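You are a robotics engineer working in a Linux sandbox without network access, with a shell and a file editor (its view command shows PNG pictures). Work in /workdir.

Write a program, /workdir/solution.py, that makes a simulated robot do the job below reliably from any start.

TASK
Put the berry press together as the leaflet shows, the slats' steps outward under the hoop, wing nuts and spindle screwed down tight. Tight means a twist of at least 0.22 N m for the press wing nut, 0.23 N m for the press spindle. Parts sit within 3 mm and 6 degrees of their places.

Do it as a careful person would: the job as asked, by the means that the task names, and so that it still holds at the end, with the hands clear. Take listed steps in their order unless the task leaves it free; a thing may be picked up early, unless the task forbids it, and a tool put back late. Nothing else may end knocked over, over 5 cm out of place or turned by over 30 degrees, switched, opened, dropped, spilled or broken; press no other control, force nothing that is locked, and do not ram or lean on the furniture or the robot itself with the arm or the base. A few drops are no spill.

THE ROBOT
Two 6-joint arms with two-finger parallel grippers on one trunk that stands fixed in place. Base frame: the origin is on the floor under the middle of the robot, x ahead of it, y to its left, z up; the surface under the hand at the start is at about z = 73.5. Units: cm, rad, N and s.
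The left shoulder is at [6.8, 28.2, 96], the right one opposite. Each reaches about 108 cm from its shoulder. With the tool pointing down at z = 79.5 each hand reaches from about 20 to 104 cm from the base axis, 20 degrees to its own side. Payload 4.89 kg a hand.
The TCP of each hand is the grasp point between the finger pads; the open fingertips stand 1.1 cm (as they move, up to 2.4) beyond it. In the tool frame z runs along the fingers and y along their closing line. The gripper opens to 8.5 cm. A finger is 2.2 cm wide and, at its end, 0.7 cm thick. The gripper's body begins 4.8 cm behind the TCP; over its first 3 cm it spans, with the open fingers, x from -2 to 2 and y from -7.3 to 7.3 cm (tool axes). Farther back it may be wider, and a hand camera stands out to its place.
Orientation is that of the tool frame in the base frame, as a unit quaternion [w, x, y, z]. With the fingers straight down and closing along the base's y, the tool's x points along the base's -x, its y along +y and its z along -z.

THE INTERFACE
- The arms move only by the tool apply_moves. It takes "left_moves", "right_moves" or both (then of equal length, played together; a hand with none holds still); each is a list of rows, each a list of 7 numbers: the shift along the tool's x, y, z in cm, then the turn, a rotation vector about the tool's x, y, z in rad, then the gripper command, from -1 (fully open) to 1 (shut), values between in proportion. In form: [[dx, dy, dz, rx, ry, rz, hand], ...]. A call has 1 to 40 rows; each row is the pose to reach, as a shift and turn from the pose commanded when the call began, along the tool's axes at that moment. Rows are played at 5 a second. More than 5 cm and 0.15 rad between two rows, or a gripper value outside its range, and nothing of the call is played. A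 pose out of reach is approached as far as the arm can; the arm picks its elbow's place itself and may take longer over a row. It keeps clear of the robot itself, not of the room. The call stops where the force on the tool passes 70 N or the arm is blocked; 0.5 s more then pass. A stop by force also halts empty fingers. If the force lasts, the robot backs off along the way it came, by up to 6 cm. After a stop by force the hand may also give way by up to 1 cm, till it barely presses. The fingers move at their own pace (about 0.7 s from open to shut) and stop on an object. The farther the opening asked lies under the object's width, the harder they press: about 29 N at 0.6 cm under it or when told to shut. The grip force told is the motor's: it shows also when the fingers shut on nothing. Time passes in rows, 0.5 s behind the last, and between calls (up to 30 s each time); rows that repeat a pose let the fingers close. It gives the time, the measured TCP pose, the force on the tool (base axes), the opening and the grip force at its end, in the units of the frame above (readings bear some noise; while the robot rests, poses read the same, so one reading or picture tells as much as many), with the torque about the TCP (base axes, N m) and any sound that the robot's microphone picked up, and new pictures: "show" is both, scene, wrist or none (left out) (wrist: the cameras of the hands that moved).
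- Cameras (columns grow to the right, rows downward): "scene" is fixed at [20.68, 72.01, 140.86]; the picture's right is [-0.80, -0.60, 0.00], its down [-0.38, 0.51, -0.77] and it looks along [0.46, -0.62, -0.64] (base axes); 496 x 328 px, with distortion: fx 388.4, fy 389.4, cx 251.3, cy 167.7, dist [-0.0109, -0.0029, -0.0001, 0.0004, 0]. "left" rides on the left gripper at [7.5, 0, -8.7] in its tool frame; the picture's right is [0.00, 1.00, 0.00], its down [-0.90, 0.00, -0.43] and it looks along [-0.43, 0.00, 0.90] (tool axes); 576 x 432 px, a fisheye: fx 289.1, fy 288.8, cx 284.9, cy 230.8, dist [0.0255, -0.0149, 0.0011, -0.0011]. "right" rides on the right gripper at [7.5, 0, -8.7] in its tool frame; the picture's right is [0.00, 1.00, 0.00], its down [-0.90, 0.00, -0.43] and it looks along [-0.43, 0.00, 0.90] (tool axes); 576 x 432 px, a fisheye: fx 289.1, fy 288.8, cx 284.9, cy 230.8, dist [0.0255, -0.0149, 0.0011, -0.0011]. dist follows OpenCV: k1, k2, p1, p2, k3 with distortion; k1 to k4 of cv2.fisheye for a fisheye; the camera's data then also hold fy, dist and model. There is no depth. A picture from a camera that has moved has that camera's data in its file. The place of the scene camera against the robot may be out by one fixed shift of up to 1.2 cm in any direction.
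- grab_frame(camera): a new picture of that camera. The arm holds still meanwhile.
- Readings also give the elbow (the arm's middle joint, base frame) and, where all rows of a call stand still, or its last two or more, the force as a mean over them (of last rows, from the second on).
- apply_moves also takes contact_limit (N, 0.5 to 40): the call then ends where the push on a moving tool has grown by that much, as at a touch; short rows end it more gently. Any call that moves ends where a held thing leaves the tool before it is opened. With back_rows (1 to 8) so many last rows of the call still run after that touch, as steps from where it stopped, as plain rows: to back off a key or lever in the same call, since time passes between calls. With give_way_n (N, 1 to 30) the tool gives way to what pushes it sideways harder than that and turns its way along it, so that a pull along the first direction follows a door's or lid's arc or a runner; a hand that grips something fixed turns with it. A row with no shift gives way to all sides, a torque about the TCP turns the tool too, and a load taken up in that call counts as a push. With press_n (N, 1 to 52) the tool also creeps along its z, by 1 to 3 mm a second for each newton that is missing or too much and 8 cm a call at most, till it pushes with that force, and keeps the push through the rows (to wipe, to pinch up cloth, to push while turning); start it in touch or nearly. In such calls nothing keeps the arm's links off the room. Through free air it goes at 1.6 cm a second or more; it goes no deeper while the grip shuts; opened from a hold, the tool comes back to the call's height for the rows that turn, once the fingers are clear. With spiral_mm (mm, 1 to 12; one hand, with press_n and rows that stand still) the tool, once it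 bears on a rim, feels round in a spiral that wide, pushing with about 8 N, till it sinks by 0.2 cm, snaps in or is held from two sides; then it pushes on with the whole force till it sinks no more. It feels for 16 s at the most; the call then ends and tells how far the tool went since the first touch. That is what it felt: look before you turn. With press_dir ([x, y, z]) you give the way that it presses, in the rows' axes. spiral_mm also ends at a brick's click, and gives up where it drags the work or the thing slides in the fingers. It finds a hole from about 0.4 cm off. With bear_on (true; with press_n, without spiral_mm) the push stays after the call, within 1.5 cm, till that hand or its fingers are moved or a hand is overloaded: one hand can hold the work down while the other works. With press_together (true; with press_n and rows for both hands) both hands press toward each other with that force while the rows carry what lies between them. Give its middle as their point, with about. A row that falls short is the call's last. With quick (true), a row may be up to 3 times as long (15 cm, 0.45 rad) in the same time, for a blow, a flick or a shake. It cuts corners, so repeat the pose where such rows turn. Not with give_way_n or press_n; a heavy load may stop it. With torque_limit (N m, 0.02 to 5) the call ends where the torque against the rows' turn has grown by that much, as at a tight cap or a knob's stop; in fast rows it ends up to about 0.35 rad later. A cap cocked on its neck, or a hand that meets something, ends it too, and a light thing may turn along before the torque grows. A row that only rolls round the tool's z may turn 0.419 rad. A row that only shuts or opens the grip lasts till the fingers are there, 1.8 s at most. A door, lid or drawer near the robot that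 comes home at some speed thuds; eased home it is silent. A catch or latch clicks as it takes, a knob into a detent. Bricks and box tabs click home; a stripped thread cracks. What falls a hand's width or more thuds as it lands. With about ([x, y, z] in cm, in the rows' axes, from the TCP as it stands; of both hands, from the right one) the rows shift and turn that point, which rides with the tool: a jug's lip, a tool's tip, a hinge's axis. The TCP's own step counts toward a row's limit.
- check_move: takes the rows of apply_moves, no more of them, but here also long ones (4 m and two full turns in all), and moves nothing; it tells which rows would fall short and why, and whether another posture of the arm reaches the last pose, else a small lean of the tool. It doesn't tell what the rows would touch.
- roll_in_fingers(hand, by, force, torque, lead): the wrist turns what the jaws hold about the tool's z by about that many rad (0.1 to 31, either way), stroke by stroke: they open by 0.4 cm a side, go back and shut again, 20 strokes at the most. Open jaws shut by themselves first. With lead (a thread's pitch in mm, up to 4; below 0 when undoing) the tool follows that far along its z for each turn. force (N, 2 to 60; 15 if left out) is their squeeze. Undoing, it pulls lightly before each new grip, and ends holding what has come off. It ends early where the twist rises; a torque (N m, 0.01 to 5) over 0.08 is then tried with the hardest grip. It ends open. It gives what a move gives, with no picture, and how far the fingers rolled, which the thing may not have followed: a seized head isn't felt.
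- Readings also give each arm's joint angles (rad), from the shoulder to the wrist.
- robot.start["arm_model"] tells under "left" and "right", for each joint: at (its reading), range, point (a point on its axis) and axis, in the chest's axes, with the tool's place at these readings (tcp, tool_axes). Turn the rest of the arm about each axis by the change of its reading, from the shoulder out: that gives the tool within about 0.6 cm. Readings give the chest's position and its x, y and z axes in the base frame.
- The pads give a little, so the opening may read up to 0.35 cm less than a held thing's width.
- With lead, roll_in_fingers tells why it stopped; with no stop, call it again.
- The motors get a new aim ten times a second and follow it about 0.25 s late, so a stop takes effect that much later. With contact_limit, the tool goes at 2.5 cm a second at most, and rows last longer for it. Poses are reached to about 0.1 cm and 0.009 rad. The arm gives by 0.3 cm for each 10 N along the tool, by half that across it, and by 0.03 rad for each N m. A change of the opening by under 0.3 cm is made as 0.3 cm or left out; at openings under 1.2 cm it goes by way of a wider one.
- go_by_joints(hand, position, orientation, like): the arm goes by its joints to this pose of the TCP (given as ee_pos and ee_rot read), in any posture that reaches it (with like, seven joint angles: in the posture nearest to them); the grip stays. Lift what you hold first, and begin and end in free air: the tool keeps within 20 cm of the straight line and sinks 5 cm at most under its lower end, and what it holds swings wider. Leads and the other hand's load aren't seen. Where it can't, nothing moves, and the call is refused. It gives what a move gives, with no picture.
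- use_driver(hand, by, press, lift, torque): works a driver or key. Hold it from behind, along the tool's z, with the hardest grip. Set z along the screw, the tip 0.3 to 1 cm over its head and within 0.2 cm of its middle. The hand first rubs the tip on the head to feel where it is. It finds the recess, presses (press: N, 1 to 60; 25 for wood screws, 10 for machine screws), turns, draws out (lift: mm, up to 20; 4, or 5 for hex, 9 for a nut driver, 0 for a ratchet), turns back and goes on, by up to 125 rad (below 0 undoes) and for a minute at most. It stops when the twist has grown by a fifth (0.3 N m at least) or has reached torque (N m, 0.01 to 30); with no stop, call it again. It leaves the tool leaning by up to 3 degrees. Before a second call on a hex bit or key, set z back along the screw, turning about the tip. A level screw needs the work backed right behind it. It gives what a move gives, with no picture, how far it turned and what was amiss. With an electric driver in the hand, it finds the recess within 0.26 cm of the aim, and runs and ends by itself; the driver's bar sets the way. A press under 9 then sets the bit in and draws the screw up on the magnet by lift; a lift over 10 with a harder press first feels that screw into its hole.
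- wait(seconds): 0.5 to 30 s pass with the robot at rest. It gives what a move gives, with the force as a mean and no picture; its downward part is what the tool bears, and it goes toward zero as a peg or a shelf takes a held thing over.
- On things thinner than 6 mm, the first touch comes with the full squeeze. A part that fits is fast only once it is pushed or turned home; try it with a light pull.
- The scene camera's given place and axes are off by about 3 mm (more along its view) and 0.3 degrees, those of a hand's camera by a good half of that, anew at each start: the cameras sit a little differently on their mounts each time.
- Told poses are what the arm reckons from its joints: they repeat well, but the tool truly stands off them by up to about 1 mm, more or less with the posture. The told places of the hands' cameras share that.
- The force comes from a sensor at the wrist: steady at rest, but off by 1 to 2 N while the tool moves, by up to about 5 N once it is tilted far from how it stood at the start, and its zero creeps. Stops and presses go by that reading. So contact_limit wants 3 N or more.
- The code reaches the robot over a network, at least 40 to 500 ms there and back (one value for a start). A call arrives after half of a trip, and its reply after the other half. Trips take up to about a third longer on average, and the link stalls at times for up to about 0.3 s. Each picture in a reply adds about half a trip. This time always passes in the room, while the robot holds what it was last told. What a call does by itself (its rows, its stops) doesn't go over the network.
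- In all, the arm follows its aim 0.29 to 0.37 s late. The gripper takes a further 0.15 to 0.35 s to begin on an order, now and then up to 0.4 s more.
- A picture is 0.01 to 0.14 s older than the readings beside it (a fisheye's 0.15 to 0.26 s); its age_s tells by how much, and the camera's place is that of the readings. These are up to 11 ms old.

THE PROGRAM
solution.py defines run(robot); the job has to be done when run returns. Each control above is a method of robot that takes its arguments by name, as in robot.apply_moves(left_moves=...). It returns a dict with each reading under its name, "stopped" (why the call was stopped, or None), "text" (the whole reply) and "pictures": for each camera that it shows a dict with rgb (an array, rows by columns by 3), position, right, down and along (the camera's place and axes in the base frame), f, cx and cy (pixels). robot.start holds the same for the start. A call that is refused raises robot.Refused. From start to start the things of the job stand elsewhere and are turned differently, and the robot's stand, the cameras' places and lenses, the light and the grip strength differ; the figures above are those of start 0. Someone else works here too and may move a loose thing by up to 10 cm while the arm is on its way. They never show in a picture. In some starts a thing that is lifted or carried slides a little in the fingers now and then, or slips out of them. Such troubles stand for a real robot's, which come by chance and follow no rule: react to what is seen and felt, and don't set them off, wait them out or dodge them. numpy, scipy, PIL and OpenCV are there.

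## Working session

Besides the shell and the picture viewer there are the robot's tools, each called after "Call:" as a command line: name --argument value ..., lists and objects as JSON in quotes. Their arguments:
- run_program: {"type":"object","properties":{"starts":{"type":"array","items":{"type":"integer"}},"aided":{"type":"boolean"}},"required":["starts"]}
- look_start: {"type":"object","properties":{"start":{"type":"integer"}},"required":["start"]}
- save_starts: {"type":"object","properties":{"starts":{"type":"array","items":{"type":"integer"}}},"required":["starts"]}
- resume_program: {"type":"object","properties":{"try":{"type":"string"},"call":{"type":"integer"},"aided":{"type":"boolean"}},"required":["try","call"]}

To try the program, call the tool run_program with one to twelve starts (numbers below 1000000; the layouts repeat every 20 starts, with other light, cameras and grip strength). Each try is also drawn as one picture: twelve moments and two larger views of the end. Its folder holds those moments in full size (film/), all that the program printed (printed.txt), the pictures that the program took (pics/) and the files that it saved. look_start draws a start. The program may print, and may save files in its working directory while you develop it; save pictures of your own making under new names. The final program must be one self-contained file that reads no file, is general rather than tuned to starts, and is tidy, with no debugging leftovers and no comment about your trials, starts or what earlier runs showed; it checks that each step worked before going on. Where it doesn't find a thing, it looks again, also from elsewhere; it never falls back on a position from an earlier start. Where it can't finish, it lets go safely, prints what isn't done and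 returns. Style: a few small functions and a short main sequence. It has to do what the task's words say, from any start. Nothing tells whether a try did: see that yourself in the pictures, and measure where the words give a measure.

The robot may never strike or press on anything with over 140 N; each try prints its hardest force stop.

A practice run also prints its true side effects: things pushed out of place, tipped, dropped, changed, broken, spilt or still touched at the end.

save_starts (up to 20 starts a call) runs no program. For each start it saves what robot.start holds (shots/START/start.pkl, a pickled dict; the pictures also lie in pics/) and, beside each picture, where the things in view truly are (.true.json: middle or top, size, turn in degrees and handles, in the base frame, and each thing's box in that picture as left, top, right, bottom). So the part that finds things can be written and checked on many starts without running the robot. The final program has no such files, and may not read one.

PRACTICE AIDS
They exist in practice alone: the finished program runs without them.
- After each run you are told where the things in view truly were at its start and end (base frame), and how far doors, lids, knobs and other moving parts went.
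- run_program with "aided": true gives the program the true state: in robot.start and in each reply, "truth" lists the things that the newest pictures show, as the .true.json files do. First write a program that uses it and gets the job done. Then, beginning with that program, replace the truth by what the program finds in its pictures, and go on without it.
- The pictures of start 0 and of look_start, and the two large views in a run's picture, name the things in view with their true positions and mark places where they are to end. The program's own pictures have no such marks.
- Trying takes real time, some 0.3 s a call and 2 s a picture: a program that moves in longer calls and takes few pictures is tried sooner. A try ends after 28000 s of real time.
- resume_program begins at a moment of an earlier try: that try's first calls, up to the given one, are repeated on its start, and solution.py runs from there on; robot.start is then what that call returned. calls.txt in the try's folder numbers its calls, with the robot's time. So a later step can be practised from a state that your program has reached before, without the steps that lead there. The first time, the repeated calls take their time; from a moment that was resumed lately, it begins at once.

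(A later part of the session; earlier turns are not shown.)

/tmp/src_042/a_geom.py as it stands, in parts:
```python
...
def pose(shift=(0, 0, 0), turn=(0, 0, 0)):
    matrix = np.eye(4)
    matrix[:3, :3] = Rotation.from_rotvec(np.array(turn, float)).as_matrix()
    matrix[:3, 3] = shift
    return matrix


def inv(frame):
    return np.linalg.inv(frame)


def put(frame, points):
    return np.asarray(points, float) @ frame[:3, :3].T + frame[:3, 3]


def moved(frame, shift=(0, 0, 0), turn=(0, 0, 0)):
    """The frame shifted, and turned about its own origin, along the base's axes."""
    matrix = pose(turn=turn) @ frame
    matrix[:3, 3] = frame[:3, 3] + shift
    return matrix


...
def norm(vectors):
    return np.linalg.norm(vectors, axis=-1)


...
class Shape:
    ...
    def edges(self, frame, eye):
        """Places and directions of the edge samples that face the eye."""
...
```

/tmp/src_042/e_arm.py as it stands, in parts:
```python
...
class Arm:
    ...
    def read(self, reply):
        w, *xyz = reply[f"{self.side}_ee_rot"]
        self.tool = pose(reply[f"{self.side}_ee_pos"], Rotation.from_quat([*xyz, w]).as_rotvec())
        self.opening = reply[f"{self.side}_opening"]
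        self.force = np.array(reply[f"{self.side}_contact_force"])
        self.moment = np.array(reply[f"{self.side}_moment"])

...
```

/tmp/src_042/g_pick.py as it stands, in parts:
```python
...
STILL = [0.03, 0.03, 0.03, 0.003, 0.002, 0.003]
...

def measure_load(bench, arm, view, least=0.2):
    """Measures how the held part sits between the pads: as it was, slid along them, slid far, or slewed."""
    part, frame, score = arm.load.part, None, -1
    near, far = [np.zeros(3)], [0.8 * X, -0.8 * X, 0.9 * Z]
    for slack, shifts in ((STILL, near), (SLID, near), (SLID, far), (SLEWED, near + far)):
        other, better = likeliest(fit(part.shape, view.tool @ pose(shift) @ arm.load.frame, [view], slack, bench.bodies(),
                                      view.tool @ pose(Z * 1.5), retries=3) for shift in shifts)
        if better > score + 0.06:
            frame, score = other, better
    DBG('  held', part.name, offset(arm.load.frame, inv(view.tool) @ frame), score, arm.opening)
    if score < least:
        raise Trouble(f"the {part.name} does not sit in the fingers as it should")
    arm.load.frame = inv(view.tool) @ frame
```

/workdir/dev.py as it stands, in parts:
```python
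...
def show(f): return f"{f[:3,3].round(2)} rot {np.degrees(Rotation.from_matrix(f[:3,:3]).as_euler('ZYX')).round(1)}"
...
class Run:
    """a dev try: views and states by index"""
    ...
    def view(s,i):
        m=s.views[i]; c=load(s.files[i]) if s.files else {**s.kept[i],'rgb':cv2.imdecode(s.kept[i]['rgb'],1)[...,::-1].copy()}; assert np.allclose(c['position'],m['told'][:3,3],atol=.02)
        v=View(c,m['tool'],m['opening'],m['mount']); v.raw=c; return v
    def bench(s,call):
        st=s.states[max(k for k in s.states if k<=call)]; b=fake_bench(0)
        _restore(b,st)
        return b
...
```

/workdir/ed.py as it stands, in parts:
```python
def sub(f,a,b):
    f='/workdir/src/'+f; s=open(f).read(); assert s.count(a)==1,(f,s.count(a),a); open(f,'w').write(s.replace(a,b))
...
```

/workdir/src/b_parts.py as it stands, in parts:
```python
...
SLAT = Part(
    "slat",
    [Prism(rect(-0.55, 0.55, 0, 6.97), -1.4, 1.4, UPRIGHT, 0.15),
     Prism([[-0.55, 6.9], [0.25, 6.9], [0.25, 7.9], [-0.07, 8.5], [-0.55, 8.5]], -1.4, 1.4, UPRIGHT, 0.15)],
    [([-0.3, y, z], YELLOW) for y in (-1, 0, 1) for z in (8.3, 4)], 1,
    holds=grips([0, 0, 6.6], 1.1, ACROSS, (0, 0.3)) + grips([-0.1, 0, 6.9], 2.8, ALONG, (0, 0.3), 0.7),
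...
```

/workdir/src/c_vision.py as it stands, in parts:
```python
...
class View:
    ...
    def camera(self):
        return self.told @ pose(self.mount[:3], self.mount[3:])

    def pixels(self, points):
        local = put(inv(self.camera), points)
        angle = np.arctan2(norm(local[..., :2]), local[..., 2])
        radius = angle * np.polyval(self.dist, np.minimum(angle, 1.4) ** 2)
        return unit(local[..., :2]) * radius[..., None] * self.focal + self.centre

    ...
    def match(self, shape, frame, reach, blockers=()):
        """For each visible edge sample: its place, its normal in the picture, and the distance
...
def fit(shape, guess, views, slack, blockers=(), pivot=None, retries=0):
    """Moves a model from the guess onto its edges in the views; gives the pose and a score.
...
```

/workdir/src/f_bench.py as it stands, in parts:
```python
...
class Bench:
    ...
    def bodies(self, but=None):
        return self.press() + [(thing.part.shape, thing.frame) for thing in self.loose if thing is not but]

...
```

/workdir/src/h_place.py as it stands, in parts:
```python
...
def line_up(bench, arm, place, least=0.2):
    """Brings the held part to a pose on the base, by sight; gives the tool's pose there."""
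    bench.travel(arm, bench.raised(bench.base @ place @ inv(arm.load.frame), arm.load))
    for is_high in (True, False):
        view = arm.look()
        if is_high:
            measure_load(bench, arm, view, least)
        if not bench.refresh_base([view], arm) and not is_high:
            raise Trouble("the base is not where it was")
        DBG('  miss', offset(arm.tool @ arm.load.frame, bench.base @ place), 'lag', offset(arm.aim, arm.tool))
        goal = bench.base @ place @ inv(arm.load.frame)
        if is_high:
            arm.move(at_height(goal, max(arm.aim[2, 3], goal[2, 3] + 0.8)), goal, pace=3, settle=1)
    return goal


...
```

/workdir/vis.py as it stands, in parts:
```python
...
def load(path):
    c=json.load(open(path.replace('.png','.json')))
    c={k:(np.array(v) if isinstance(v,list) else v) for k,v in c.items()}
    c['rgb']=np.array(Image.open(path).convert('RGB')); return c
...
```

```bash
cd /workdir; cat > /tmp/t.py <<'E'
exec(open('dev.py').read())
R=Run('runs/040_start12')
ims=[]
for i,c in ((21,50),(22,52),(23,54),(35,101),(36,103),(37,105)):
    v=R.view(i); b=R.bench(c+1); a=b.arms[0]
    im=np.ascontiguousarray(np.clip(v.rgb,0,255).astype(np.uint8))
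    im=cv2.resize(im,None,fx=2,fy=2,interpolation=cv2.INTER_CUBIC)
    p,_=SLAT.shape.edges(v.tool@a.load.frame,v.camera[:3,3])
    for q in v.pixels(p)[::2]*2+0.5: cv2.circle(im,(int(q[0]),int(q[1])),1,(0,255,0),-1)
    ims.append(im[330:760,380:760])
    print(i,[ (t['name'],t.get('middle')) for t in R.views[i]['truth'] if 'slat' in t['name']][:3] if R.views[i]['truth'] else None, (v.tool@a.load.frame)[:3,3])
cv2.imwrite('/tmp/a.png',np.vstack([np.hstack(ims[:3]),np.hstack(ims[3:])])[...,::-1])
E
python3 - < /tmp/t.py
```

```text
21 [('basket slat', None), ('basket slat', None), ('basket slat', None)] [65.061 40.99  77.839]
22 [('basket slat', None), ('basket slat', None), ('basket slat', None)] [57.494 -3.129 91.553]
23 [('basket slat', None), ('basket slat', None), ('basket slat', None)] [57.528 -3.109 79.143]
35 [('basket slat', None), ('basket slat', None), ('basket slat', None)] [57.593 40.965 77.799]
36 [('basket slat', None), ('basket slat', None), ('basket slat', None)] [57.534 -3.188 91.527]
37 [('basket slat', None), ('basket slat', None), ('basket slat', None)] [57.584 -3.268 79.067]
```

View /tmp/a.png

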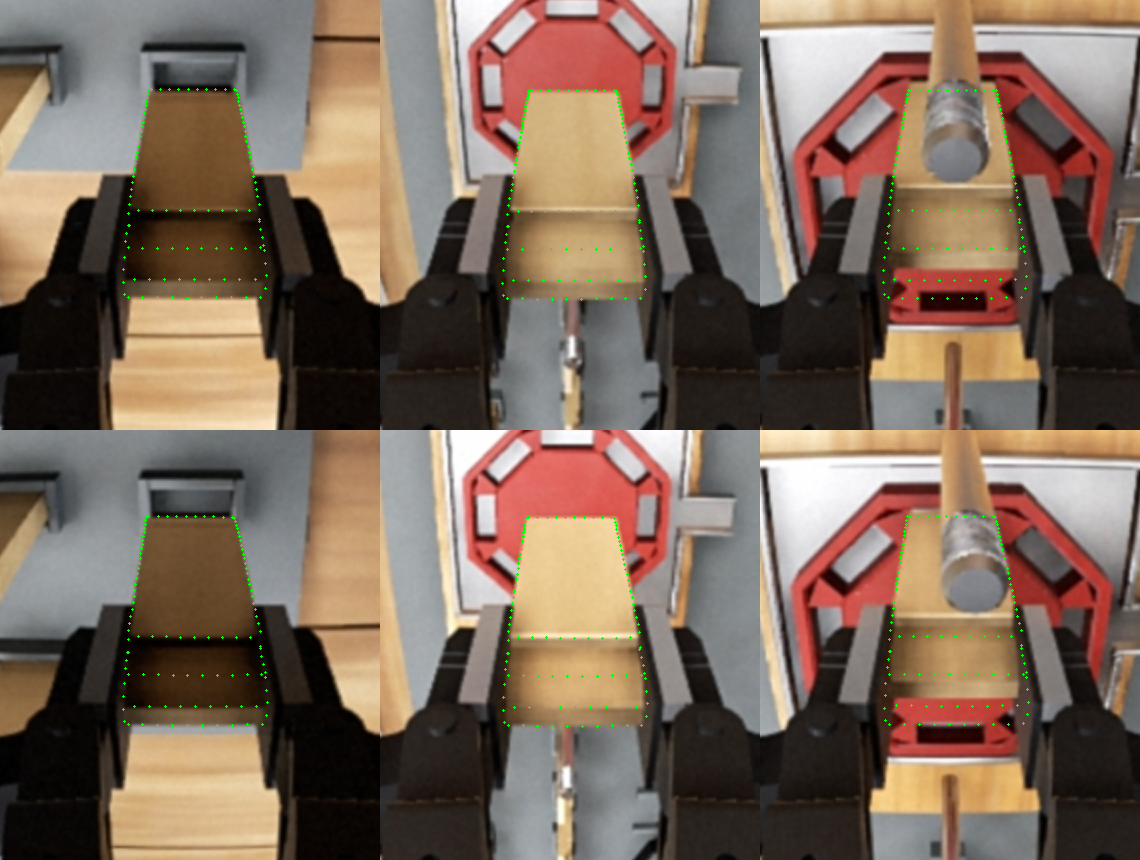

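```bash
cd /workdir; nproc; cat > /tmp/t.py <<'E'
exec(open('dev.py').read())
import re
from multiprocessing import Pool
cv2.setNumThreads(1)
OUT=[]
def DBG(*a): OUT.append(a)
def one(d):
    R=Run(d); L=open(d+'/log.txt').read().splitlines(); res=[]
    for k,l in enumerate(L):
        m=re.match(r'c(\d+) v(\d+) miss',l)
        if m and not any(x.startswith(f'c{m[1]} v{m[2]} held') for x in L[max(0,k-4):k]):
            c,i=int(m[1]),int(m[2]); b=R.bench(c); a=[a for a in b.arms if a.side==R.views[i]['side']][0]
            if not a.load: continue
            f0=a.load.frame.copy(); OUT.clear()
            try: measure_load(b,a,R.view(i))
            except Trouble: pass
            o=OUT[-1]; res.append((d[5:],c,i,a.load.part.name,round(R.views[i]['opening'],1),o[2],o[3]))
    return res
with Pool(4) as p: rs=sum(p.map(one,sorted(glob.glob('runs/040_*')+glob.glob('runs/041_*'))),[])
pickle.dump(rs,open('/tmp/low.pkl','wb'))
for n in sorted({r[3] for r in rs}):
    q=[r for r in rs if r[3]==n]; d=np.array([r[5] for r in q])
    print(n,len(q),'median |d|',np.median(abs(d),0),'score min/med',min(r[6] for r in q),np.median([r[6] for r in q]))
for r in rs:
    if norm(r[5][:3])>0.1 or r[6]<0.35: print(*r)
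E
time OMP_NUM_THREADS=1 OPENBLAS_NUM_THREADS=1 python3 - < /tmp/t.py
```

```text
2
beam 12 median |d| [0.005 0.015 0.007 0.    0.    0.001] score min/med 0.625401173785165 0.695551797890285
hoop 22 median |d| [0.012 0.017 0.016 0.    0.    0.001] score min/med 0.40392957681608693 0.5451812411124257
pillar 22 median |d| [0.005 0.006 0.003 0.    0.    0.   ] score min/med 0.516175793267828 0.6376593522959988
plunger 17 median |d| [0.005 0.011 0.003 0.    0.    0.   ] score min/med 0.5307918998163035 0.6202065959374483
slat 161 median |d| [0.006 0.012 0.004 0.    0.    0.   ] score min/med 0.5345938443683924 0.6980378351342358
spindle 11 median |d| [0.007 0.004 0.004 0.    0.    0.   ] score min/med 0.5305723476378562 0.5648587525757776
wing nut 24 median |d| [0.012 0.013 0.01  0.    0.    0.   ] score min/med 0.48359678858469807 0.595747929916445
040_start11 94 35 slat 1.1 [ 0.643 -0.497  0.702  0.064  0.132  0.016] 0.656578438432253
040_start11 258 77 plunger 2.2 [ 0.028 -0.084 -0.109  0.012 -0.002 -0.02 ] 0.6476478167313362
040_start12 54 23 slat 2.8 [-0.003 -0.024  0.856  0.002 -0.008  0.   ] 0.7263198373367535
040_start12 105 37 slat 2.8 [-0.071  0.001  0.918 -0.001  0.001 -0.001] 0.7131472560355843
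040_start12 520 146 wing nut 1.8 [ 0.135  0.012 -0.148  0.017  0.021 -0.011] 0.5591204913197073
040_start12 607 152 wing nut 1.8 [-0.513  0.103  0.759 -0.033  0.103  0.006] 0.5618146217601344
040_start15 203 71 slat 1.1 [-0.053  0.008  0.135  0.001 -0.008 -0.   ] 0.7052683524399445
040_start15 305 104 hoop 1.2 [-0.013  0.063  0.508 -0.003 -0.064  0.007] 0.5420909250890892
040_start15 436 134 wing nut 1.8 [ 0.175 -0.032 -0.127 -0.001  0.011 -0.   ] 0.5961583411419409
040_start17 356 101 wing nut 1.8 [ 0.132  0.057 -0.155 -0.02   0.015  0.018] 0.5731707179833119
040_start20 374 112 wing nut 1.8 [ 0.074 -0.01  -0.096  0.007 -0.071 -0.001] 0.6234048316793183
040_start23 297 89 pillar 2.1 [-0.078 -0.001  0.2    0.005  0.009 -0.033] 0.5429892935132404
040_start23 497 125 wing nut 1.8 [-0.625 -0.078  0.762  0.02  -0.037  0.   ] 0.5655914381428765
040_start26 331 101 wing nut 1.8 [ 0.156  0.012 -0.122  0.013  0.012  0.003] 0.6190724863738647
040_start3 426 107 wing nut 1.8 [ 0.027  0.018 -0.118 -0.007 -0.004  0.007] 0.6285359945386545
040_start7 54 23 slat 2.8 [0.396 0.01  0.189 0.003 0.069 0.001] 0.6846483354366028
040_start7 174 59 slat 1.1 [-0.07   0.225  0.109 -0.025 -0.    -0.012] 0.7045755134644202
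041_start10 73 29 slat 2.8 [ 0.223 -0.052  0.217  0.002  0.06   0.003] 0.6972935223912364
041_start12 189 65 slat 1.1 [-0.067 -0.131  0.103  0.016  0.006  0.008] 0.7108851017385646
041_start21 193 65 slat 1.1 [ 0.383 -0.034 -0.065  0.003  0.044 -0.001] 0.6892886319802709
041_start22 177 59 slat 1.1 [ 0.018 -0.043  0.121  0.004 -0.016  0.001] 0.7542359094313076
041_start26 74 29 slat 2.8 [ 0.273 -0.016  0.134  0.     0.055  0.001] 0.7800334202922796
041_start26 152 53 slat 1.1 [ 0.277 -0.061  0.087  0.002  0.04   0.01 ] 0.6889017603983058
041_start26 191 65 slat 1.1 [ 0.404 -0.069 -0.072  0.006  0.05  -0.003] 0.6814296081349565
041_start3 187 65 slat 1.1 [ 0.356 -0.068  0.061  0.006  0.044  0.005] 0.720520535710444
041_start7 133 47 slat 1.1 [-0.038  0.176 -0.022 -0.023 -0.002 -0.008] 0.6933640785022304
real	9m15.688s
user	18m9.730s
sys	0m0.965s
```

```bash
cd /workdir; cat > /tmp/t.py <<'E'
exec(open('dev.py').read())
rs=pickle.load(open('/tmp/low.pkl','rb')); last=None
for r in rs:
    if norm(r[5][:3])>0.1:
        if last!=r[0]: R=Run('runs/'+r[0]); last=r[0]
        b=R.bench(r[1]); a=[a for a in b.arms if a.load][0]; v=R.view(r[2]); part=a.load.part
        f,s=fit(part.shape,v.tool@a.load.frame,[v],STILL,b.bodies(),v.tool@pose(Z*1.5),retries=3)
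        new=moved(a.load.frame,r[5][:3],r[5][3:])
        g=put(new@inv(a.load.frame),Z*1.5)-Z*1.5
        print(*r[:5],'still %.2f best %.2f gain %.2f'%(s,r[6],r[6]-s),'at grip',g.round(2))
E
python3 - < /tmp/t.py; grep -h " held " runs/04[01]_*/log.txt | python3 -c "
import sys,re
for l in sys.stdin:
    v=[float(x) for x in re.search(r'\[([^\]]*)\]',l)[1].split()]
    if sum(x*x for x in v)>0.2**2: print(l.strip())
" | head -70
```

```text
040_start11 94 35 slat 1.1 still 0.59 best 0.66 gain 0.07 at grip [-0.21 -0.09  0.77]
040_start11 258 77 plunger 2.2 still 0.58 best 0.65 gain 0.07 at grip [ 0.04 -0.02 -0.11]
040_start12 54 23 slat 2.8 still 0.47 best 0.73 gain 0.25 at grip [ 0.05 -0.01  0.86]
040_start12 105 37 slat 2.8 still 0.50 best 0.71 gain 0.22 at grip [-0.08 -0.    0.92]
040_start12 520 146 wing nut 1.8 still 0.48 best 0.56 gain 0.08 at grip [ 0.11  0.03 -0.15]
040_start12 607 152 wing nut 1.8 still 0.46 best 0.56 gain 0.11 at grip [-0.65  0.06  0.77]
040_start15 203 71 slat 1.1 still 0.64 best 0.71 gain 0.06 at grip [0.   0.01 0.13]
040_start15 305 104 hoop 1.2 still 0.21 best 0.54 gain 0.34 at grip [0.07 0.01 0.07]
040_start15 436 134 wing nut 1.8 still 0.53 best 0.60 gain 0.07 at grip [ 0.16 -0.03 -0.13]
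040_start17 356 101 wing nut 1.8 still 0.51 best 0.57 gain 0.07 at grip [ 0.11  0.03 -0.16]
040_start20 374 112 wing nut 1.8 still 0.56 best 0.62 gain 0.06 at grip [ 0.17 -0.   -0.09]
040_start23 297 89 pillar 2.1 still 0.48 best 0.54 gain 0.07 at grip [-0.15  0.03  0.2 ]
040_start23 497 125 wing nut 1.8 still 0.46 best 0.57 gain 0.10 at grip [-0.58 -0.05  0.76]
040_start26 331 101 wing nut 1.8 still 0.55 best 0.62 gain 0.07 at grip [ 0.14  0.03 -0.12]
040_start3 426 107 wing nut 1.8 still 0.56 best 0.63 gain 0.07 at grip [ 0.03  0.01 -0.12]
040_start7 54 23 slat 2.8 still 0.60 best 0.68 gain 0.09 at grip [-0.07  0.03  0.2 ]
040_start7 174 59 slat 1.1 still 0.58 best 0.70 gain 0.12 at grip [-0.07  0.06  0.11]
041_start10 73 29 slat 2.8 still 0.62 best 0.70 gain 0.07 at grip [-0.19 -0.04  0.23]
041_start12 189 65 slat 1.1 still 0.65 best 0.71 gain 0.06 at grip [-0.11 -0.03  0.1 ]
041_start21 193 65 slat 1.1 still 0.60 best 0.69 gain 0.09 at grip [ 0.1  -0.01 -0.06]
041_start22 177 59 slat 1.1 still 0.65 best 0.75 gain 0.10 at grip [ 0.13 -0.01  0.12]
041_start26 74 29 slat 2.8 still 0.72 best 0.78 gain 0.06 at grip [-0.1  -0.01  0.15]
041_start26 152 53 slat 1.1 still 0.62 best 0.69 gain 0.07 at grip [ 0.02 -0.05  0.09]
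041_start26 191 65 slat 1.1 still 0.57 best 0.68 gain 0.11 at grip [ 0.07 -0.03 -0.06]
041_start3 187 65 slat 1.1 still 0.66 best 0.72 gain 0.06 at grip [ 0.07 -0.03  0.06]
041_start7 133 47 slat 1.1 still 0.61 best 0.69 gain 0.08 at grip [-0.03  0.02 -0.02]
c52 v22 held slat [-0.16 0.04 -0.18]d[-0.5 -2.2 -0.1] 0.74 2.79Traceback (most recent call last):
  File "<string>", line 4, in <module>
    v=[float(x) for x in re.search(r'\[([^\]]*)\]',l)[1].split()]
       ~~~~~^^^
ValueError: could not convert string to float: "'heard:"
```

```bash
cd /workdir; cat > /tmp/t.py <<'E'
exec(open('/workdir/ed.py').read())
sub('g_pick.py','''def measure_load(bench, arm, view, least=0.2):
    """Measures how the held part sits between the pads: as it was, slid along them, slid far, or slewed."""''',
'''def measure_load(bench, arm, view, least=0.2, doubt=0.0):
    """Measures how the held part sits between the pads: as it was, slid along them, slid far, or slewed.
    doubt tells how much more clearly than usual a change has to show."""''')
sub('g_pick.py','''            frame, score = other, better
    DBG('  held\'''','''            frame, score = other, better + doubt * (slack is STILL)
    DBG('  held\'''')
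sub('h_place.py','''        if is_high:
            measure_load(bench, arm, view, least)
''','''        measure_load(bench, arm, view, least, 0 if is_high else 0.1)
''')
E
python3 /tmp/t.py; python3 build.py dev; rm -rf /tmp/src_046; cp -r src /tmp/src_046
```

```text
1490 lines
```

Call:
run_program --starts '[24,25,27,28,29,30,31,32,33,34,35,36]' --aided true

```text
start 24: the program ran to its end; ended at 1845 s after 657 calls; force stops 0; side effects: none; picture: runs/046_start24/film.png
truly, at the start (base frame, cm): berry press base middle [61.4, -8.5, 82.5], turned -90.0 degrees; basket slat middle [62.5, 31.0, 78.6], turned 180.0 degrees; basket slat middle [62.5, 24.2, 78.6], turned 180.0 degrees; basket slat middle [62.5, 17.4, 78.6], turned 180.0 degrees; basket slat middle [62.5, 10.6, 78.6], turned 180.0 degrees; basket slat middle [70.0, 31.0, 78.6], turned 180.0 degrees; basket slat middle [70.0, 24.2, 78.6], turned 180.0 degrees; basket slat middle [70.0, 17.4, 78.6], turned 180.0 degrees; basket slat middle [70.0, 10.6, 78.6], turned 180.0 degrees; basket hoop middle [50.0, 20.5, 75.9], turned 0.0 degrees; pressing plunger middle [68.0, -31.0, 77.5], turned -90.0 degrees; press pillar middle [69.5, -40.5, 79.4], turned -90.0 degrees; press pillar middle [69.5, -47.5, 79.4], turned -90.0 degrees; press beam middle [44.0, -32.6, 76.5], turned 100.0 degrees; press wing nut middle [51.6, -42.8, 75.4], turned -103.0 degrees; press wing nut middle [51.9, -30.4, 75.4], turned -8.0 degrees
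truly, at the end (base frame, cm): berry press base middle [61.4, -8.6, 82.5], turned -90.0 degrees; basket slat middle [62.5, -3.9, 81.2], turned 91.0 degrees; basket slat middle [67.2, -8.6, 81.2], turned 1.0 degrees; basket slat middle [59.2, -11.8, 81.2], turned -135.0 degrees; basket slat middle [57.9, -8.6, 81.2], turned 179.0 degrees; basket slat middle [62.6, -13.2, 81.2], turned -89.0 degrees; basket slat middle [65.9, -11.8, 81.2], turned -45.0 degrees; basket slat middle [65.8, -5.3, 81.2], turned 46.0 degrees; basket slat middle [59.3, -5.3, 81.2], turned 134.0 degrees; basket hoop middle [62.6, -8.6, 84.6], turned -90.0 degrees; pressing plunger middle [62.6, -8.7, 81.5], turned -23.0 degrees; press pillar middle [62.5, -17.4, 82.0], turned -31.0 degrees; press pillar middle [62.6, 0.2, 82.0], turned -8.0 degrees; press beam middle [62.6, -8.5, 88.4], turned 90.0 degrees; press wing nut middle [62.5, 0.2, 90.0], turned 160.0 degrees; press wing nut middle [62.5, -17.4, 90.0], turned 152.0 degrees
Trouble: the wing nut slipped out of the fingers
Trouble: the wing nut slipped out of the fingers
The press is put together.

start 25: the program ran to its end; ended at 1881 s after 790 calls; force stops 0; side effects: none; picture: runs/046_start25/film.png
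truly, at the start (base frame, cm): berry press base middle [71.3, 5.3, 82.5], turned -90.0 degrees; basket slat middle [72.6, 44.8, 78.6], turned 180.0 degrees; basket slat middle [72.6, 38.0, 78.6], turned 180.0 degrees; basket slat middle [72.5, 31.2, 78.6], turned 180.0 degrees; basket slat middle [72.5, 24.4, 78.6], turned 180.0 degrees; basket slat middle [80.1, 44.8, 78.6], turned 180.0 degrees; basket slat middle [80.1, 38.0, 78.6], turned 180.0 degrees; basket slat middle [80.0, 31.2, 78.6], turned 180.0 degrees; basket slat middle [80.0, 24.4, 78.6], turned 180.0 degrees; basket hoop middle [62.5, 39.6, 75.5], turned 170.0 degrees; pressing plunger middle [78.3, -13.9, 77.5], turned -84.0 degrees; press pillar middle [79.3, -26.7, 79.4], turned -90.0 degrees; press pillar middle [79.3, -33.7, 79.4], turned -90.0 degrees; press beam middle [54.3, -24.6, 76.6], turned 109.0 degrees; press wing nut middle [74.1, -22.7, 75.4], turned 138.0 degrees; press wing nut middle [67.4, -11.1, 75.4], turned -59.0 degrees
truly, at the end (base frame, cm): berry press base middle [70.8, 6.0, 82.5], turned -95.0 degrees; basket slat middle [72.3, 10.5, 81.3], turned 85.0 degrees; basket slat middle [76.5, 5.5, 81.2], turned -6.0 degrees; basket slat middle [68.3, 3.0, 81.2], turned -140.0 degrees; basket slat middle [67.3, 6.3, 81.2], turned 175.0 degrees; basket slat middle [71.5, 1.3, 81.2], turned -95.0 degrees; basket slat middle [74.9, 2.4, 81.2], turned -50.0 degrees; basket slat middle [75.4, 8.9, 81.2], turned 41.0 degrees; basket slat middle [68.9, 9.5, 81.3], turned 130.0 degrees; basket hoop middle [72.0, 5.8, 84.6], turned 86.0 degrees; pressing plunger middle [71.9, 6.0, 81.5], turned -89.0 degrees; press pillar middle [71.1, -2.9, 82.0], turned -44.0 degrees;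 press pillar middle [72.7, 14.7, 82.0], turned -58.0 degrees; press beam middle [71.9, 6.0, 88.4], turned 85.0 degrees; press wing nut middle [72.6, 14.7, 90.0], turned -11.0 degrees; press wing nut middle [71.1, -2.9, 90.0], turned 113.0 degrees
Trouble: the wing nut slipped out of the fingers
Trouble: the fingers missed the wing nut
The press is put together.

start 27: the program ran to its end; ended at 2169 s after 849 calls; force stops 0; side effects: none; picture: runs/046_start27/film.png
truly, at the start (base frame, cm): berry press base middle [71.4, -3.5, 82.5], turned -90.0 degrees; basket slat middle [72.5, 36.0, 78.6], turned 180.0 degrees; basket slat middle [72.5, 29.2, 78.6], turned 180.0 degrees; basket slat middle [72.5, 22.4, 78.6], turned 180.0 degrees; basket slat middle [72.5, 15.6, 78.6], turned 180.0 degrees; basket slat middle [80.0, 36.0, 78.6], turned 180.0 degrees; basket slat middle [80.0, 29.2, 78.6], turned 180.0 degrees; basket slat middle [80.0, 22.4, 78.6], turned 180.0 degrees; basket slat middle [80.0, 15.6, 78.6], turned 180.0 degrees; basket hoop middle [60.0, 25.5, 75.9], turned 0.0 degrees; pressing plunger middle [80.7, -22.3, 77.5], turned -134.0 degrees; press pillar middle [79.5, -35.5, 79.4], turned -90.0 degrees; press pillar middle [79.5, -42.5, 79.4], turned -90.0 degrees; press beam middle [56.5, -32.5, 76.6], turned -90.0 degrees; press wing nut middle [74.8, -33.7, 75.4], turned -162.0 degrees; press wing nut middle [70.7, -22.3, 75.4], turned -133.0 degrees
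truly, at the end (base frame, cm): berry press base middle [71.4, -3.5, 82.5], turned -91.0 degrees; basket slat middle [72.6, 1.1, 81.2], turned 90.0 degrees; basket slat middle [77.1, -3.6, 81.2], turned -1.0 degrees; basket slat middle [69.3, -6.8, 81.2], turned -135.0 degrees; basket slat middle [67.9, -3.4, 81.2], turned 179.0 degrees; basket slat middle [72.5, -8.1, 81.2], turned -90.0 degrees; basket slat middle [75.8, -6.8, 81.2], turned -46.0 degrees; basket slat middle [75.8, -0.3, 81.2], turned 45.0 degrees; basket slat middle [69.3, -0.2, 81.2], turned 134.0 degrees; basket hoop middle [72.5, -3.6, 84.6], turned 88.0 degrees; pressing plunger middle [72.6, -3.5, 81.5], turned -103.0 degrees; press pillar middle [72.4, -12.4, 82.0], turned -37.0 degrees; press pillar middle [72.7, 5.3, 82.0], turned -16.0 degrees; press beam middle [72.5, -3.6, 88.4], turned 89.0 degrees; press wing nut middle [72.6, 5.3, 90.0], turned -11.0 degrees; press wing nut middle [72.4, -12.3, 90.0], turned -26.0 degrees
Trouble: the spindle does not go into its place
Trouble: the spindle does not go into its place
Trouble: the spindle does not go into its place
Trouble: the left arm fell short of its goal
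Trouble: the left arm fell short of its goal
solution.py:1333: UserWarning: Gimbal lock detected. Setting third angle to zero since it is not possible to uniquely determine all angles.
  DBG('PLAN', part.name, plan[0], plan is direct, plan[1] and plan[1].side, *plan[4:])
The press is put together.

start 28: the program ran to its end; ended at 1833 s after 623 calls; force stops 1, the hardest at 70 N; side effects: none; picture: runs/046_start28/film.png
truly, at the start (base frame, cm): berry press base middle [76.4, 1.5, 82.5], turned -90.0 degrees; basket slat middle [77.5, 41.0, 78.6], turned 180.0 degrees; basket slat middle [77.5, 34.2, 78.6], turned 180.0 degrees; basket slat middle [77.5, 27.4, 78.6], turned 180.0 degrees; basket slat middle [77.5, 20.6, 78.6], turned 180.0 degrees; basket slat middle [85.0, 41.0, 78.6], turned 180.0 degrees; basket slat middle [85.0, 34.2, 78.6], turned 180.0 degrees; basket slat middle [85.0, 27.4, 78.6], turned 180.0 degrees; basket slat middle [85.0, 20.6, 78.6], turned 180.0 degrees; basket hoop middle [65.7, 32.8, 75.9], turned 149.0 degrees; pressing plunger middle [83.0, -21.0, 77.5], turned -90.0 degrees; press pillar middle [84.5, -30.5, 79.4], turned -90.0 degrees; press pillar middle [84.5, -37.5, 79.4], turned -90.0 degrees; press beam middle [61.4, -31.2, 76.6], turned -69.0 degrees; press wing nut middle [72.1, -34.5, 75.4], turned -102.0 degrees; press wing nut middle [80.0, -35.1, 75.4], turned 82.0 degrees
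truly, at the end (base frame, cm): berry press base middle [76.0, 1.6, 82.5], turned -92.0 degrees; basket slat middle [77.3, 6.2, 81.2], turned 88.0 degrees; basket slat middle [81.6, 1.4, 81.2], turned -2.0 degrees; basket slat middle [73.7, -1.7, 81.2], turned -136.0 degrees; basket slat middle [72.4, 1.7, 81.2], turned 179.0 degrees; basket slat middle [77.0, -3.1, 81.2], turned -92.0 degrees; basket slat middle [80.2, -1.8, 81.2], turned -46.0 degrees; basket slat middle [80.4, 4.6, 81.3], turned 44.0 degrees; basket slat middle [73.9, 4.9, 81.2], turned 133.0 degrees; basket hoop middle [77.0, 1.6, 84.6], turned -89.0 degrees; pressing plunger middle [76.8, 1.5, 81.5], turned -56.0 degrees; press pillar middle [76.7, -7.2, 82.0], turned -104.0 degrees; press pillar middle [77.4, 10.4, 82.0], turned -32.0 degrees; press beam middle [77.1, 1.6, 88.4], turned 88.0 degrees; press wing nut middle [77.3, 10.3, 90.0], turned 127.0 degrees; press wing nut middle [76.8, -7.3, 90.0], turned 154.0 degrees
The press is put together.

start 29: the program ran to its end; ended at 3126 s after 985 calls; force stops 0; side effects: none; picture: runs/046_start29/film.png
truly, at the start (base frame, cm): berry press base middle [56.7, -7.7, 82.5], turned -91.0 degrees; basket slat middle [58.2, 31.8, 78.6], turned 179.0 degrees; basket slat middle [58.1, 25.0, 78.6], turned 179.0 degrees; basket slat middle [58.1, 18.2, 78.6], turned 179.0 degrees; basket slat middle [58.0, 11.4, 78.6], turned 179.0 degrees; basket slat middle [65.7, 31.7, 78.6], turned 179.0 degrees; basket slat middle [65.6, 24.9, 78.6], turned 179.0 degrees; basket slat middle [65.6, 18.1, 78.6], turned 179.0 degrees; basket slat middle [65.5, 11.3, 78.6], turned 179.0 degrees; basket hoop middle [47.4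, 27.0, 75.7], turned -149.0 degrees; pressing plunger middle [63.4, -28.3, 77.5], turned 171.0 degrees; press pillar middle [64.5, -39.8, 79.4], turned -91.0 degrees; press pillar middle [64.4, -46.8, 79.4], turned -91.0 degrees; press beam middle [43.6, -49.1, 76.0], turned 97.0 degrees; press wing nut middle [53.2, -35.5, 75.4], turned 15.0 degrees; press wing nut middle [54.3, -40.3, 75.4], turned -162.0 degrees
truly, at the end (base frame, cm): berry press base middle [56.7, -7.7, 82.5], turned -91.0 degrees; basket slat middle [57.8, -3.1, 81.2], turned 90.0 degrees; basket slat middle [62.5, -7.8, 81.2], turned 0.0 degrees; basket slat middle [53.2, -7.7, 81.2], turned 179.0 degrees; basket slat middle [54.6, -4.4, 81.2], turned 134.0 degrees; basket slat middle [57.8, -12.4, 81.2], turned -91.0 degrees; basket slat middle [61.0, -11.1, 81.2], turned -46.0 degrees; basket slat middle [61.1, -4.5, 81.2], turned 45.0 degrees; basket slat middle [54.5, -11.0, 81.2], turned -136.0 degrees; basket hoop middle [57.8, -7.7, 84.6], turned -91.0 degrees; pressing plunger middle [57.7, -7.8, 81.5], turned -144.0 degrees; press pillar middle [57.7, -16.5, 82.0], turned -80.0 degrees; press pillar middle [58.0, 1.1, 82.0], turned -9.0 degrees; press beam middle [57.8, -7.7, 88.4], turned -91.0 degrees; press wing nut middle [57.7, -16.6, 90.0], turned 154.0 degrees; press wing nut middle [57.9, 1.0, 90.0], turned -11.0 degrees
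Trouble: the slat slipped out of the fingers
Trouble: the slat slipped out of the fingers
solution.py:1333: UserWarning: Gimbal lock detected. Setting third angle to zero since it is not possible to uniquely determine all angles.
  DBG('PLAN', part.name, plan[0], plan is direct, plan[1] and plan[1].side, *plan[4:])
Trouble: no hand gets a good hold of the slat
Trouble: the slat slipped out of the fingers
Trouble: the spindle is not where it was
Trouble: no spindle was found
Trouble: the spindle does not get tight
Trouble: no spindle was found
Trouble: no spindle was found
Trouble: no spindle was found
Trouble: no spindle was found
Not fitted: spindle.

start 30: the program ran to its end; ended at 2110 s after 756 calls; force stops 0; side effects: none; picture: runs/046_start30/film.png
truly, at the start (base frame, cm): berry press base middle [71.7, 5.9, 82.5], turned -89.0 degrees; basket slat middle [72.2, 45.4, 78.6], turned -179.0 degrees; basket slat middle [72.3, 38.6, 78.6], turned -179.0 degrees; basket slat middle [72.4, 31.8, 78.6], turned -179.0 degrees; basket slat middle [72.5, 25.0, 78.6], turned -179.0 degrees; basket slat middle [79.7, 45.5, 78.6], turned -179.0 degrees; basket slat middle [79.8, 38.7, 78.6], turned -179.0 degrees; basket slat middle [79.9, 32.0, 78.6], turned -179.0 degrees; basket slat middle [80.0, 25.2, 78.6], turned -179.0 degrees; basket hoop middle [61.0, 35.0, 75.9], turned 99.0 degrees; pressing plunger middle [77.3, -13.2, 77.5], turned 54.0 degrees; press pillar middle [80.4, -25.9, 79.4], turned -89.0 degrees; press pillar middle [80.5, -32.9, 79.4], turned -89.0 degrees; press beam middle [57.1, -33.1, 76.2], turned 116.0 degrees; press wing nut middle [71.0, -26.8, 75.4], turned -66.0 degrees; press wing nut middle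 [62.4, -10.8, 75.4], turned -165.0 degrees
truly, at the end (base frame, cm): berry press base middle [71.9, 5.9, 82.5], turned -89.0 degrees; basket slat middle [72.8, 10.6, 81.2], turned 90.0 degrees; basket slat middle [77.6, 6.0, 81.2], turned 1.0 degrees; basket slat middle [76.2, 9.3, 81.2], turned 46.0 degrees; basket slat middle [69.6, 9.2, 81.2], turned 135.0 degrees; basket slat middle [73.1, 1.3, 81.2], turned -88.0 degrees; basket slat middle [76.3, 2.7, 81.2], turned -45.0 degrees; basket slat middle [68.3, 5.8, 81.2], turned -179.0 degrees; basket slat middle [69.7, 2.6, 81.2], turned -132.0 degrees; basket hoop middle [72.9, 5.9, 84.6], turned 91.0 degrees; pressing plunger middle [72.8, 5.9, 81.5], turned 93.0 degrees; press pillar middle [73.2, -2.9, 82.0], turned 144.0 degrees; press pillar middle [72.8, 14.7, 82.0], turned -28.0 degrees; press beam middle [73.0, 5.9, 88.4], turned -89.0 degrees; press wing nut middle [73.1, -2.9, 90.0], turned 161.0 degrees; press wing nut middle [72.8, 14.7, 90.0], turned -53.0 degrees
Trouble: the slat slipped out of the fingers
Trouble: the plunger is not where it was
Trouble: the pillar does not go all the way down
The press is put together.

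start 31: the program ran to its end; ended at 2413 s after 756 calls; force stops 0; side effects: none; picture: runs/046_start31/film.png
truly, at the start (base frame, cm): berry press base middle [71.4, -3.5, 82.5], turned -90.0 degrees; basket slat middle [72.5, 36.0, 78.6], turned 180.0 degrees; basket slat middle [72.5, 29.2, 78.6], turned 180.0 degrees; basket slat middle [72.5, 22.4, 78.6], turned 180.0 degrees; basket slat middle [72.5, 15.6, 78.6], turned 180.0 degrees; basket slat middle [80.0, 36.0, 78.6], turned 180.0 degrees; basket slat middle [80.0, 29.2, 78.6], turned 180.0 degrees; basket slat middle [80.0, 22.4, 78.6], turned 180.0 degrees; basket slat middle [80.0, 15.6, 78.6], turned 180.0 degrees; basket hoop middle [60.0, 25.5, 75.9], turned 0.0 degrees; pressing plunger middle [78.0, -26.0, 77.5], turned -90.0 degrees; press pillar middle [79.5, -35.5, 79.4], turned -90.0 degrees; press pillar middle [79.5, -42.5, 79.4], turned -90.0 degrees; press beam middle [56.4, -28.8, 76.5], turned 59.0 degrees; press wing nut middle [75.2, -39.2, 75.4], turned 80.0 degrees; press wing nut middle [70.3, -31.8, 75.4], turned 171.0 degrees
truly, at the end (base frame, cm): berry press base middle [71.4, -3.5, 82.5], turned -90.0 degrees; basket slat middle [72.5, 1.1, 81.3], turned 90.0 degrees; basket slat middle [77.2, -3.6, 81.2], turned 1.0 degrees; basket slat middle [69.2, -6.8, 81.2], turned -137.0 degrees; basket slat middle [67.8, -3.6, 81.2], turned -180.0 degrees; basket slat middle [72.5, -8.2, 81.2], turned -91.0 degrees; basket slat middle [75.8, -6.9, 81.2], turned -46.0 degrees; basket slat middle [75.7, -0.3, 81.2], turned 46.0 degrees; basket slat middle [69.2, -0.3, 81.2], turned 136.0 degrees; basket hoop middle [72.5, -3.7, 84.6], turned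 91.0 degrees; pressing plunger middle [72.4, -3.6, 81.5], turned -54.0 degrees; press pillar middle [72.5, -12.4, 82.0], turned -94.0 degrees; press pillar middle [72.5, 5.2, 82.0], turned -80.0 degrees; press beam middle [72.5, -3.6, 88.4], turned 90.0 degrees; press wing nut middle [72.5, 5.3, 90.0], turned 169.0 degrees; press wing nut middle [77.4, 16.6, 75.3], turned -149.0 degrees
Trouble: the hoop slipped out of the fingers
Trouble: the wing nut slipped out of the fingers
Trouble: the fingers missed the wing nut
Trouble: the wing nut had to be pushed into the open
Trouble: the wing nut had to be pushed into the open
Trouble: the wing nut had to be pushed into the open
Trouble: the wing nut had to be pushed into the open
Trouble: no hand gets at the wing nut
Trouble: no hand gets at the wing nut
Trouble: no hand gets at the wing nut
Trouble: no hand gets at the wing nut
Not fitted: wing nut, spindle.

start 32: the program ran to its end; ended at 2041 s after 782 calls; force stops 0; side effects: none; picture: runs/046_start32/film.png
truly, at the start (base frame, cm): berry press base middle [56.4, 1.5, 82.5], turned -90.0 degrees; basket slat middle [57.5, 41.0, 78.6], turned 180.0 degrees; basket slat middle [57.5, 34.2, 78.6], turned 180.0 degrees; basket slat middle [57.5, 27.4, 78.6], turned 180.0 degrees; basket slat middle [57.5, 20.6, 78.6], turned 180.0 degrees; basket slat middle [65.0, 41.0, 78.6], turned 180.0 degrees; basket slat middle [65.0, 34.2, 78.6], turned 180.0 degrees; basket slat middle [65.0, 27.4, 78.6], turned 180.0 degrees; basket slat middle [65.0, 20.6, 78.6], turned 180.0 degrees; basket hoop middle [45.2, 38.3, 75.6], turned -154.0 degrees; pressing plunger middle [63.0, -21.0, 77.5], turned -90.0 degrees; press pillar middle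 [64.5, -30.5, 79.4], turned -90.0 degrees; press pillar middle [64.5, -37.5, 79.4], turned -90.0 degrees; press beam middle [41.5, -27.5, 76.6], turned -90.0 degrees; press wing nut middle [47.8, -20.3, 75.4], turned 14.0 degrees; press wing nut middle [59.8, -35.2, 75.4], turned 142.0 degrees
truly, at the end (base frame, cm): berry press base middle [56.0, 1.2, 82.5], turned -89.0 degrees; basket slat middle [56.9, 5.9, 81.3], turned 92.0 degrees; basket slat middle [61.7, 1.4, 81.2], turned 1.0 degrees; basket slat middle [53.8, -2.1, 81.2], turned -135.0 degrees; basket slat middle [52.4, 1.2, 81.2], turned -179.0 degrees; basket slat middle [57.1, -3.4, 81.2], turned -89.0 degrees; basket slat middle [60.4, -2.0, 81.2], turned -45.0 degrees; basket slat middle [60.3, 4.6, 81.2], turned 47.0 degrees; basket slat middle [53.7, 4.6, 81.2], turned 136.0 degrees; basket hoop middle [57.0, 1.2, 84.6], turned 92.0 degrees; pressing plunger middle [57.0, 1.3, 81.5], turned -85.0 degrees; press pillar middle [57.2, -7.6, 82.0], turned -112.0 degrees; press pillar middle [56.8, 10.1, 82.0], turned -53.0 degrees; press beam middle [57.1, 1.3, 88.4], turned -89.0 degrees; press wing nut middle [57.2, -7.5, 90.0], turned 166.0 degrees; press wing nut middle [56.9, 10.1, 90.0], turned -1.0 degrees
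Trouble: the hoop is not where it was
Trouble: the spindle does not go into its place
The press is put together.

start 33: the program ran to its end; ended at 1532 s after 618 calls; force stops 0; side effects: none; picture: runs/046_start33/film.png
truly, at the start (base frame, cm): berry press base middle [66.4, -8.5, 82.5], turned -90.0 degrees; basket slat middle [67.5, 31.0, 78.6], turned 180.0 degrees; basket slat middle [67.5, 24.2, 78.6], turned 180.0 degrees; basket slat middle [67.5, 17.4, 78.6], turned 180.0 degrees; basket slat middle [67.5, 10.6, 78.6], turned 180.0 degrees; basket slat middle [75.0, 31.0, 78.6], turned 180.0 degrees; basket slat middle [75.0, 24.2, 78.6], turned 180.0 degrees; basket slat middle [75.0, 17.4, 78.6], turned 180.0 degrees; basket slat middle [75.0, 10.6, 78.6], turned 180.0 degrees; basket hoop middle [55.0, 14.4, 75.6], turned -52.0 degrees; pressing plunger middle [48.1, -14.3, 77.5], turned -33.0 degrees; press pillar middle [74.5, -40.5, 79.4], turned -90.0 degrees; press pillar middle [74.5, -47.5, 79.4], turned -90.0 degrees; press beam middle [54.3, -48.1, 76.2], turned -90.0 degrees; press wing nut middle [63.9, -26.8, 75.4], turned -136.0 degrees; press wing nut middle [64.4, -38.9, 75.4], turned -24.0 degrees
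truly, at the end (base frame, cm): berry press base middle [66.4, -8.6, 82.5], turned -90.0 degrees; basket slat middle [67.6, -3.9, 81.2], turned 91.0 degrees; basket slat middle [72.2, -8.6, 81.2], turned -1.0 degrees; basket slat middle [64.2, -11.8, 81.2], turned -133.0 degrees; basket slat middle [62.8, -8.6, 81.2], turned -180.0 degrees; basket slat middle [67.5, -13.2, 81.2], turned -91.0 degrees; basket slat middle [70.7, -11.9, 81.2], turned -46.0 degrees; basket slat middle [70.8, -5.3, 81.2], turned 46.0 degrees; basket slat middle [64.2, -5.3, 81.2], turned 135.0 degrees; basket hoop middle [67.5, -8.5, 84.6], turned -90.0 degrees; pressing plunger middle [67.5, -8.5, 81.5], turned -19.0 degrees; press pillar middle [67.4, -17.3, 82.0], turned -68.0 degrees; press pillar middle [67.5, 0.3, 82.0], turned -77.0 degrees; press beam middle [67.4, -8.6, 88.4], turned 90.0 degrees; press wing nut middle [67.4, -17.4, 90.0], turned -28.0 degrees; press wing nut middle [67.5, 0.2, 90.0], turned 164.0 degrees
The press is put together.

start 34: the program ran to its end; ended at 1534 s after 623 calls; force stops 0; side effects: none; picture: runs/046_start34/film.png
truly, at the start (base frame, cm): berry press base middle [76.4, 11.5, 82.5], turned -90.0 degrees; basket slat middle [77.5, 51.0, 78.6], turned 180.0 degrees; basket slat middle [77.5, 44.2, 78.6], turned 180.0 degrees; basket slat middle [77.5, 37.4, 78.6], turned 180.0 degrees; basket slat middle [77.5, 30.6, 78.6], turned 180.0 degrees; basket slat middle [85.0, 51.0, 78.6], turned 180.0 degrees; basket slat middle [85.0, 44.2, 78.6], turned 180.0 degrees; basket slat middle [85.0, 37.4, 78.6], turned 180.0 degrees; basket slat middle [85.0, 30.6, 78.6], turned 180.0 degrees; basket hoop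 middle [65.0, 40.5, 75.9], turned 0.0 degrees; pressing plunger middle [82.5, -7.1, 77.5], turned 134.0 degrees; press pillar middle [84.5, -20.5, 79.4], turned -90.0 degrees; press pillar middle [84.5, -27.5, 79.4], turned -90.0 degrees; press beam middle [61.4, -12.9, 76.6], turned 100.0 degrees; press wing nut middle [69.5, -18.9, 75.4], turned 25.0 degrees; press wing nut middle [77.5, -19.9, 75.4], turned -112.0 degrees
truly, at the end (base frame, cm): berry press base middle [76.4, 11.5, 82.5], turned -90.0 degrees; basket slat middle [77.5, 16.1, 81.2], turned 91.0 degrees; basket slat middle [82.1, 11.4, 81.2], turned 1.0 degrees; basket slat middle [74.2, 8.2, 81.2], turned -135.0 degrees; basket slat middle [72.9, 11.5, 81.2], turned 180.0 degrees; basket slat middle [77.5, 6.8, 81.2], turned -92.0 degrees; basket slat middle [80.8, 8.2, 81.2], turned -46.0 degrees; basket slat middle [80.8, 14.8, 81.2], turned 46.0 degrees; basket slat middle [74.2, 14.8, 81.2], turned 136.0 degrees; basket hoop middle [77.6, 11.5, 84.6], turned -90.0 degrees; pressing plunger middle [77.4, 11.5, 81.5], turned 123.0 degrees; press pillar middle [77.5, 20.3, 82.0], turned -149.0 degrees; press pillar middle [77.5, 2.6, 82.0], turned -85.0 degrees; press beam middle [77.5, 11.4, 88.4], turned 90.0 degrees; press wing nut middle [77.5, 20.3, 90.0], turned 138.0 degrees; press wing nut middle [77.5, 2.7, 90.0], turned -14.0 degrees
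The press is put together.

start 35: the program ran to its end; ended at 2156 s after 687 calls; force stops 0; side effects: none; picture: runs/046_start35/film.png
truly, at the start (base frame, cm): berry press base middle [57.6, 4.4, 82.5], turned -90.0 degrees; basket slat middle [58.8, 43.9, 78.6], turned 180.0 degrees; basket slat middle [58.8, 37.1, 78.6], turned 180.0 degrees; basket slat middle [58.8, 30.3, 78.6], turned 180.0 degrees; basket slat middle [58.7, 23.5, 78.6], turned 180.0 degrees; basket slat middle [66.3, 43.9, 78.6], turned 180.0 degrees; basket slat middle [66.3, 37.1, 78.6], turned 180.0 degrees; basket slat middle [66.3, 30.3, 78.6], turned 180.0 degrees; basket slat middle [66.2, 23.5, 78.6], turned 180.0 degrees; basket hoop middle [48.4, 33.1, 75.9], turned 165.0 degrees; pressing plunger middle [65.6, -15.3, 77.5], turned -173.0 degrees; press pillar middle [65.5, -27.6, 79.4], turned -90.0 degrees; press pillar middle [65.5, -34.6, 79.4], turned -90.0 degrees; press beam middle [42.5, -24.5, 76.6], turned -90.0 degrees; press wing nut middle [48.7, -22.3, 75.4], turned 75.0 degrees; press wing nut middle [60.1, -28.3, 75.4], turned 118.0 degrees
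truly, at the end (base frame, cm): berry press base middle [57.6, 4.5, 82.5], turned -90.0 degrees; basket slat middle [58.6, 9.1, 81.3], turned 89.0 degrees; basket slat middle [63.3, 4.5, 81.2], turned 0.0 degrees; basket slat middle [55.4, 1.1, 81.2], turned -136.0 degrees; basket slat middle [55.4, 7.8, 81.2], turned 134.0 degrees; basket slat middle [58.7, -0.2, 81.2], turned -90.0 degrees; basket slat middle [61.9, 1.1, 81.2], turned -45.0 degrees; basket slat middle [61.9, 7.7, 81.2], turned 45.0 degrees; basket slat middle [54.0, 4.5, 81.2], turned -179.0 degrees; basket hoop middle [58.6, 4.4, 84.6], turned 91.0 degrees; pressing plunger middle [58.4, 4.5, 81.5], turned -172.0 degrees; press pillar middle [58.6, -4.3, 82.0], turned -77.0 degrees; press pillar middle [58.7, 13.2, 82.0], turned -38.0 degrees; press beam middle [58.6, 4.5, 88.4], turned -90.0 degrees; press wing nut middle [58.6, -4.3, 90.0], turned -68.0 degrees; press wing nut middle [58.7, 13.3, 90.0], turned -2.0 degrees
Trouble: the slat slipped out of the fingers
Trouble: the spindle slipped out of the fingers
The press is put together.

start 36: the program ran to its end; ended at 1479 s after 609 calls; force stops 0; side effects: none; picture: runs/046_start36/film.png
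truly, at the start (base frame, cm): berry press base middle [61.4, 6.5, 82.5], turned -90.0 degrees; basket slat middle [62.5, 46.0, 78.6], turned 180.0 degrees; basket slat middle [62.5, 39.2, 78.6], turned 180.0 degrees; basket slat middle [62.5, 32.4, 78.6], turned 180.0 degrees; basket slat middle [62.5, 25.6, 78.6], turned 180.0 degrees; basket slat middle [70.0, 46.0, 78.6], turned 180.0 degrees; basket slat middle [70.0, 39.2, 78.6], turned 180.0 degrees; basket slat middle [70.0, 32.4, 78.6], turned 180.0 degrees; basket slat middle [70.0, 25.6, 78.6], turned 180.0 degrees; basket hoop middle [50.1, 36.6, 75.9], turned 134.0 degrees; pressing plunger middle [70.5, -13.5, 77.5], turned 137.0 degrees; press pillar middle [69.5, -25.5, 79.4], turned -90.0 degrees; press pillar middle [69.5, -32.5, 79.4], turned -90.0 degrees; press beam middle [46.5, -22.5, 76.6], turned -90.0 degrees; press wing nut middle [57.9, -9.7, 75.4], turned 109.0 degrees; press wing nut middle [55.4, -25.6, 75.4], turned 28.0 degrees
truly, at the end (base frame, cm): berry press base middle [61.4, 6.4, 82.5], turned -90.0 degrees; basket slat middle [62.5, 11.1, 81.2], turned 92.0 degrees; basket slat middle [67.2, 6.4, 81.2], turned -2.0 degrees; basket slat middle [59.2, 3.2, 81.2], turned -136.0 degrees; basket slat middle [57.9, 6.4, 81.2], turned -179.0 degrees; basket slat middle [62.5, 1.8, 81.2], turned -91.0 degrees; basket slat middle [65.8, 3.1, 81.2], turned -47.0 degrees; basket slat middle [65.8, 9.8, 81.2], turned 46.0 degrees; basket slat middle [59.2, 9.7, 81.2], turned 134.0 degrees; basket hoop middle [62.6, 6.4, 84.6], turned 89.0 degrees; pressing plunger middle [62.5, 6.4, 81.5], turned -160.0 degrees; press pillar middle [62.5, -2.3, 82.0], turned -19.0 degrees;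 press pillar middle [62.6, 15.2, 82.0], turned -39.0 degrees; press beam middle [62.4, 6.5, 88.4], turned -90.0 degrees; press wing nut middle [62.5, -2.4, 90.0], turned -67.0 degrees; press wing nut middle [62.5, 15.2, 90.0], turned 175.0 degrees
The press is put together.
```

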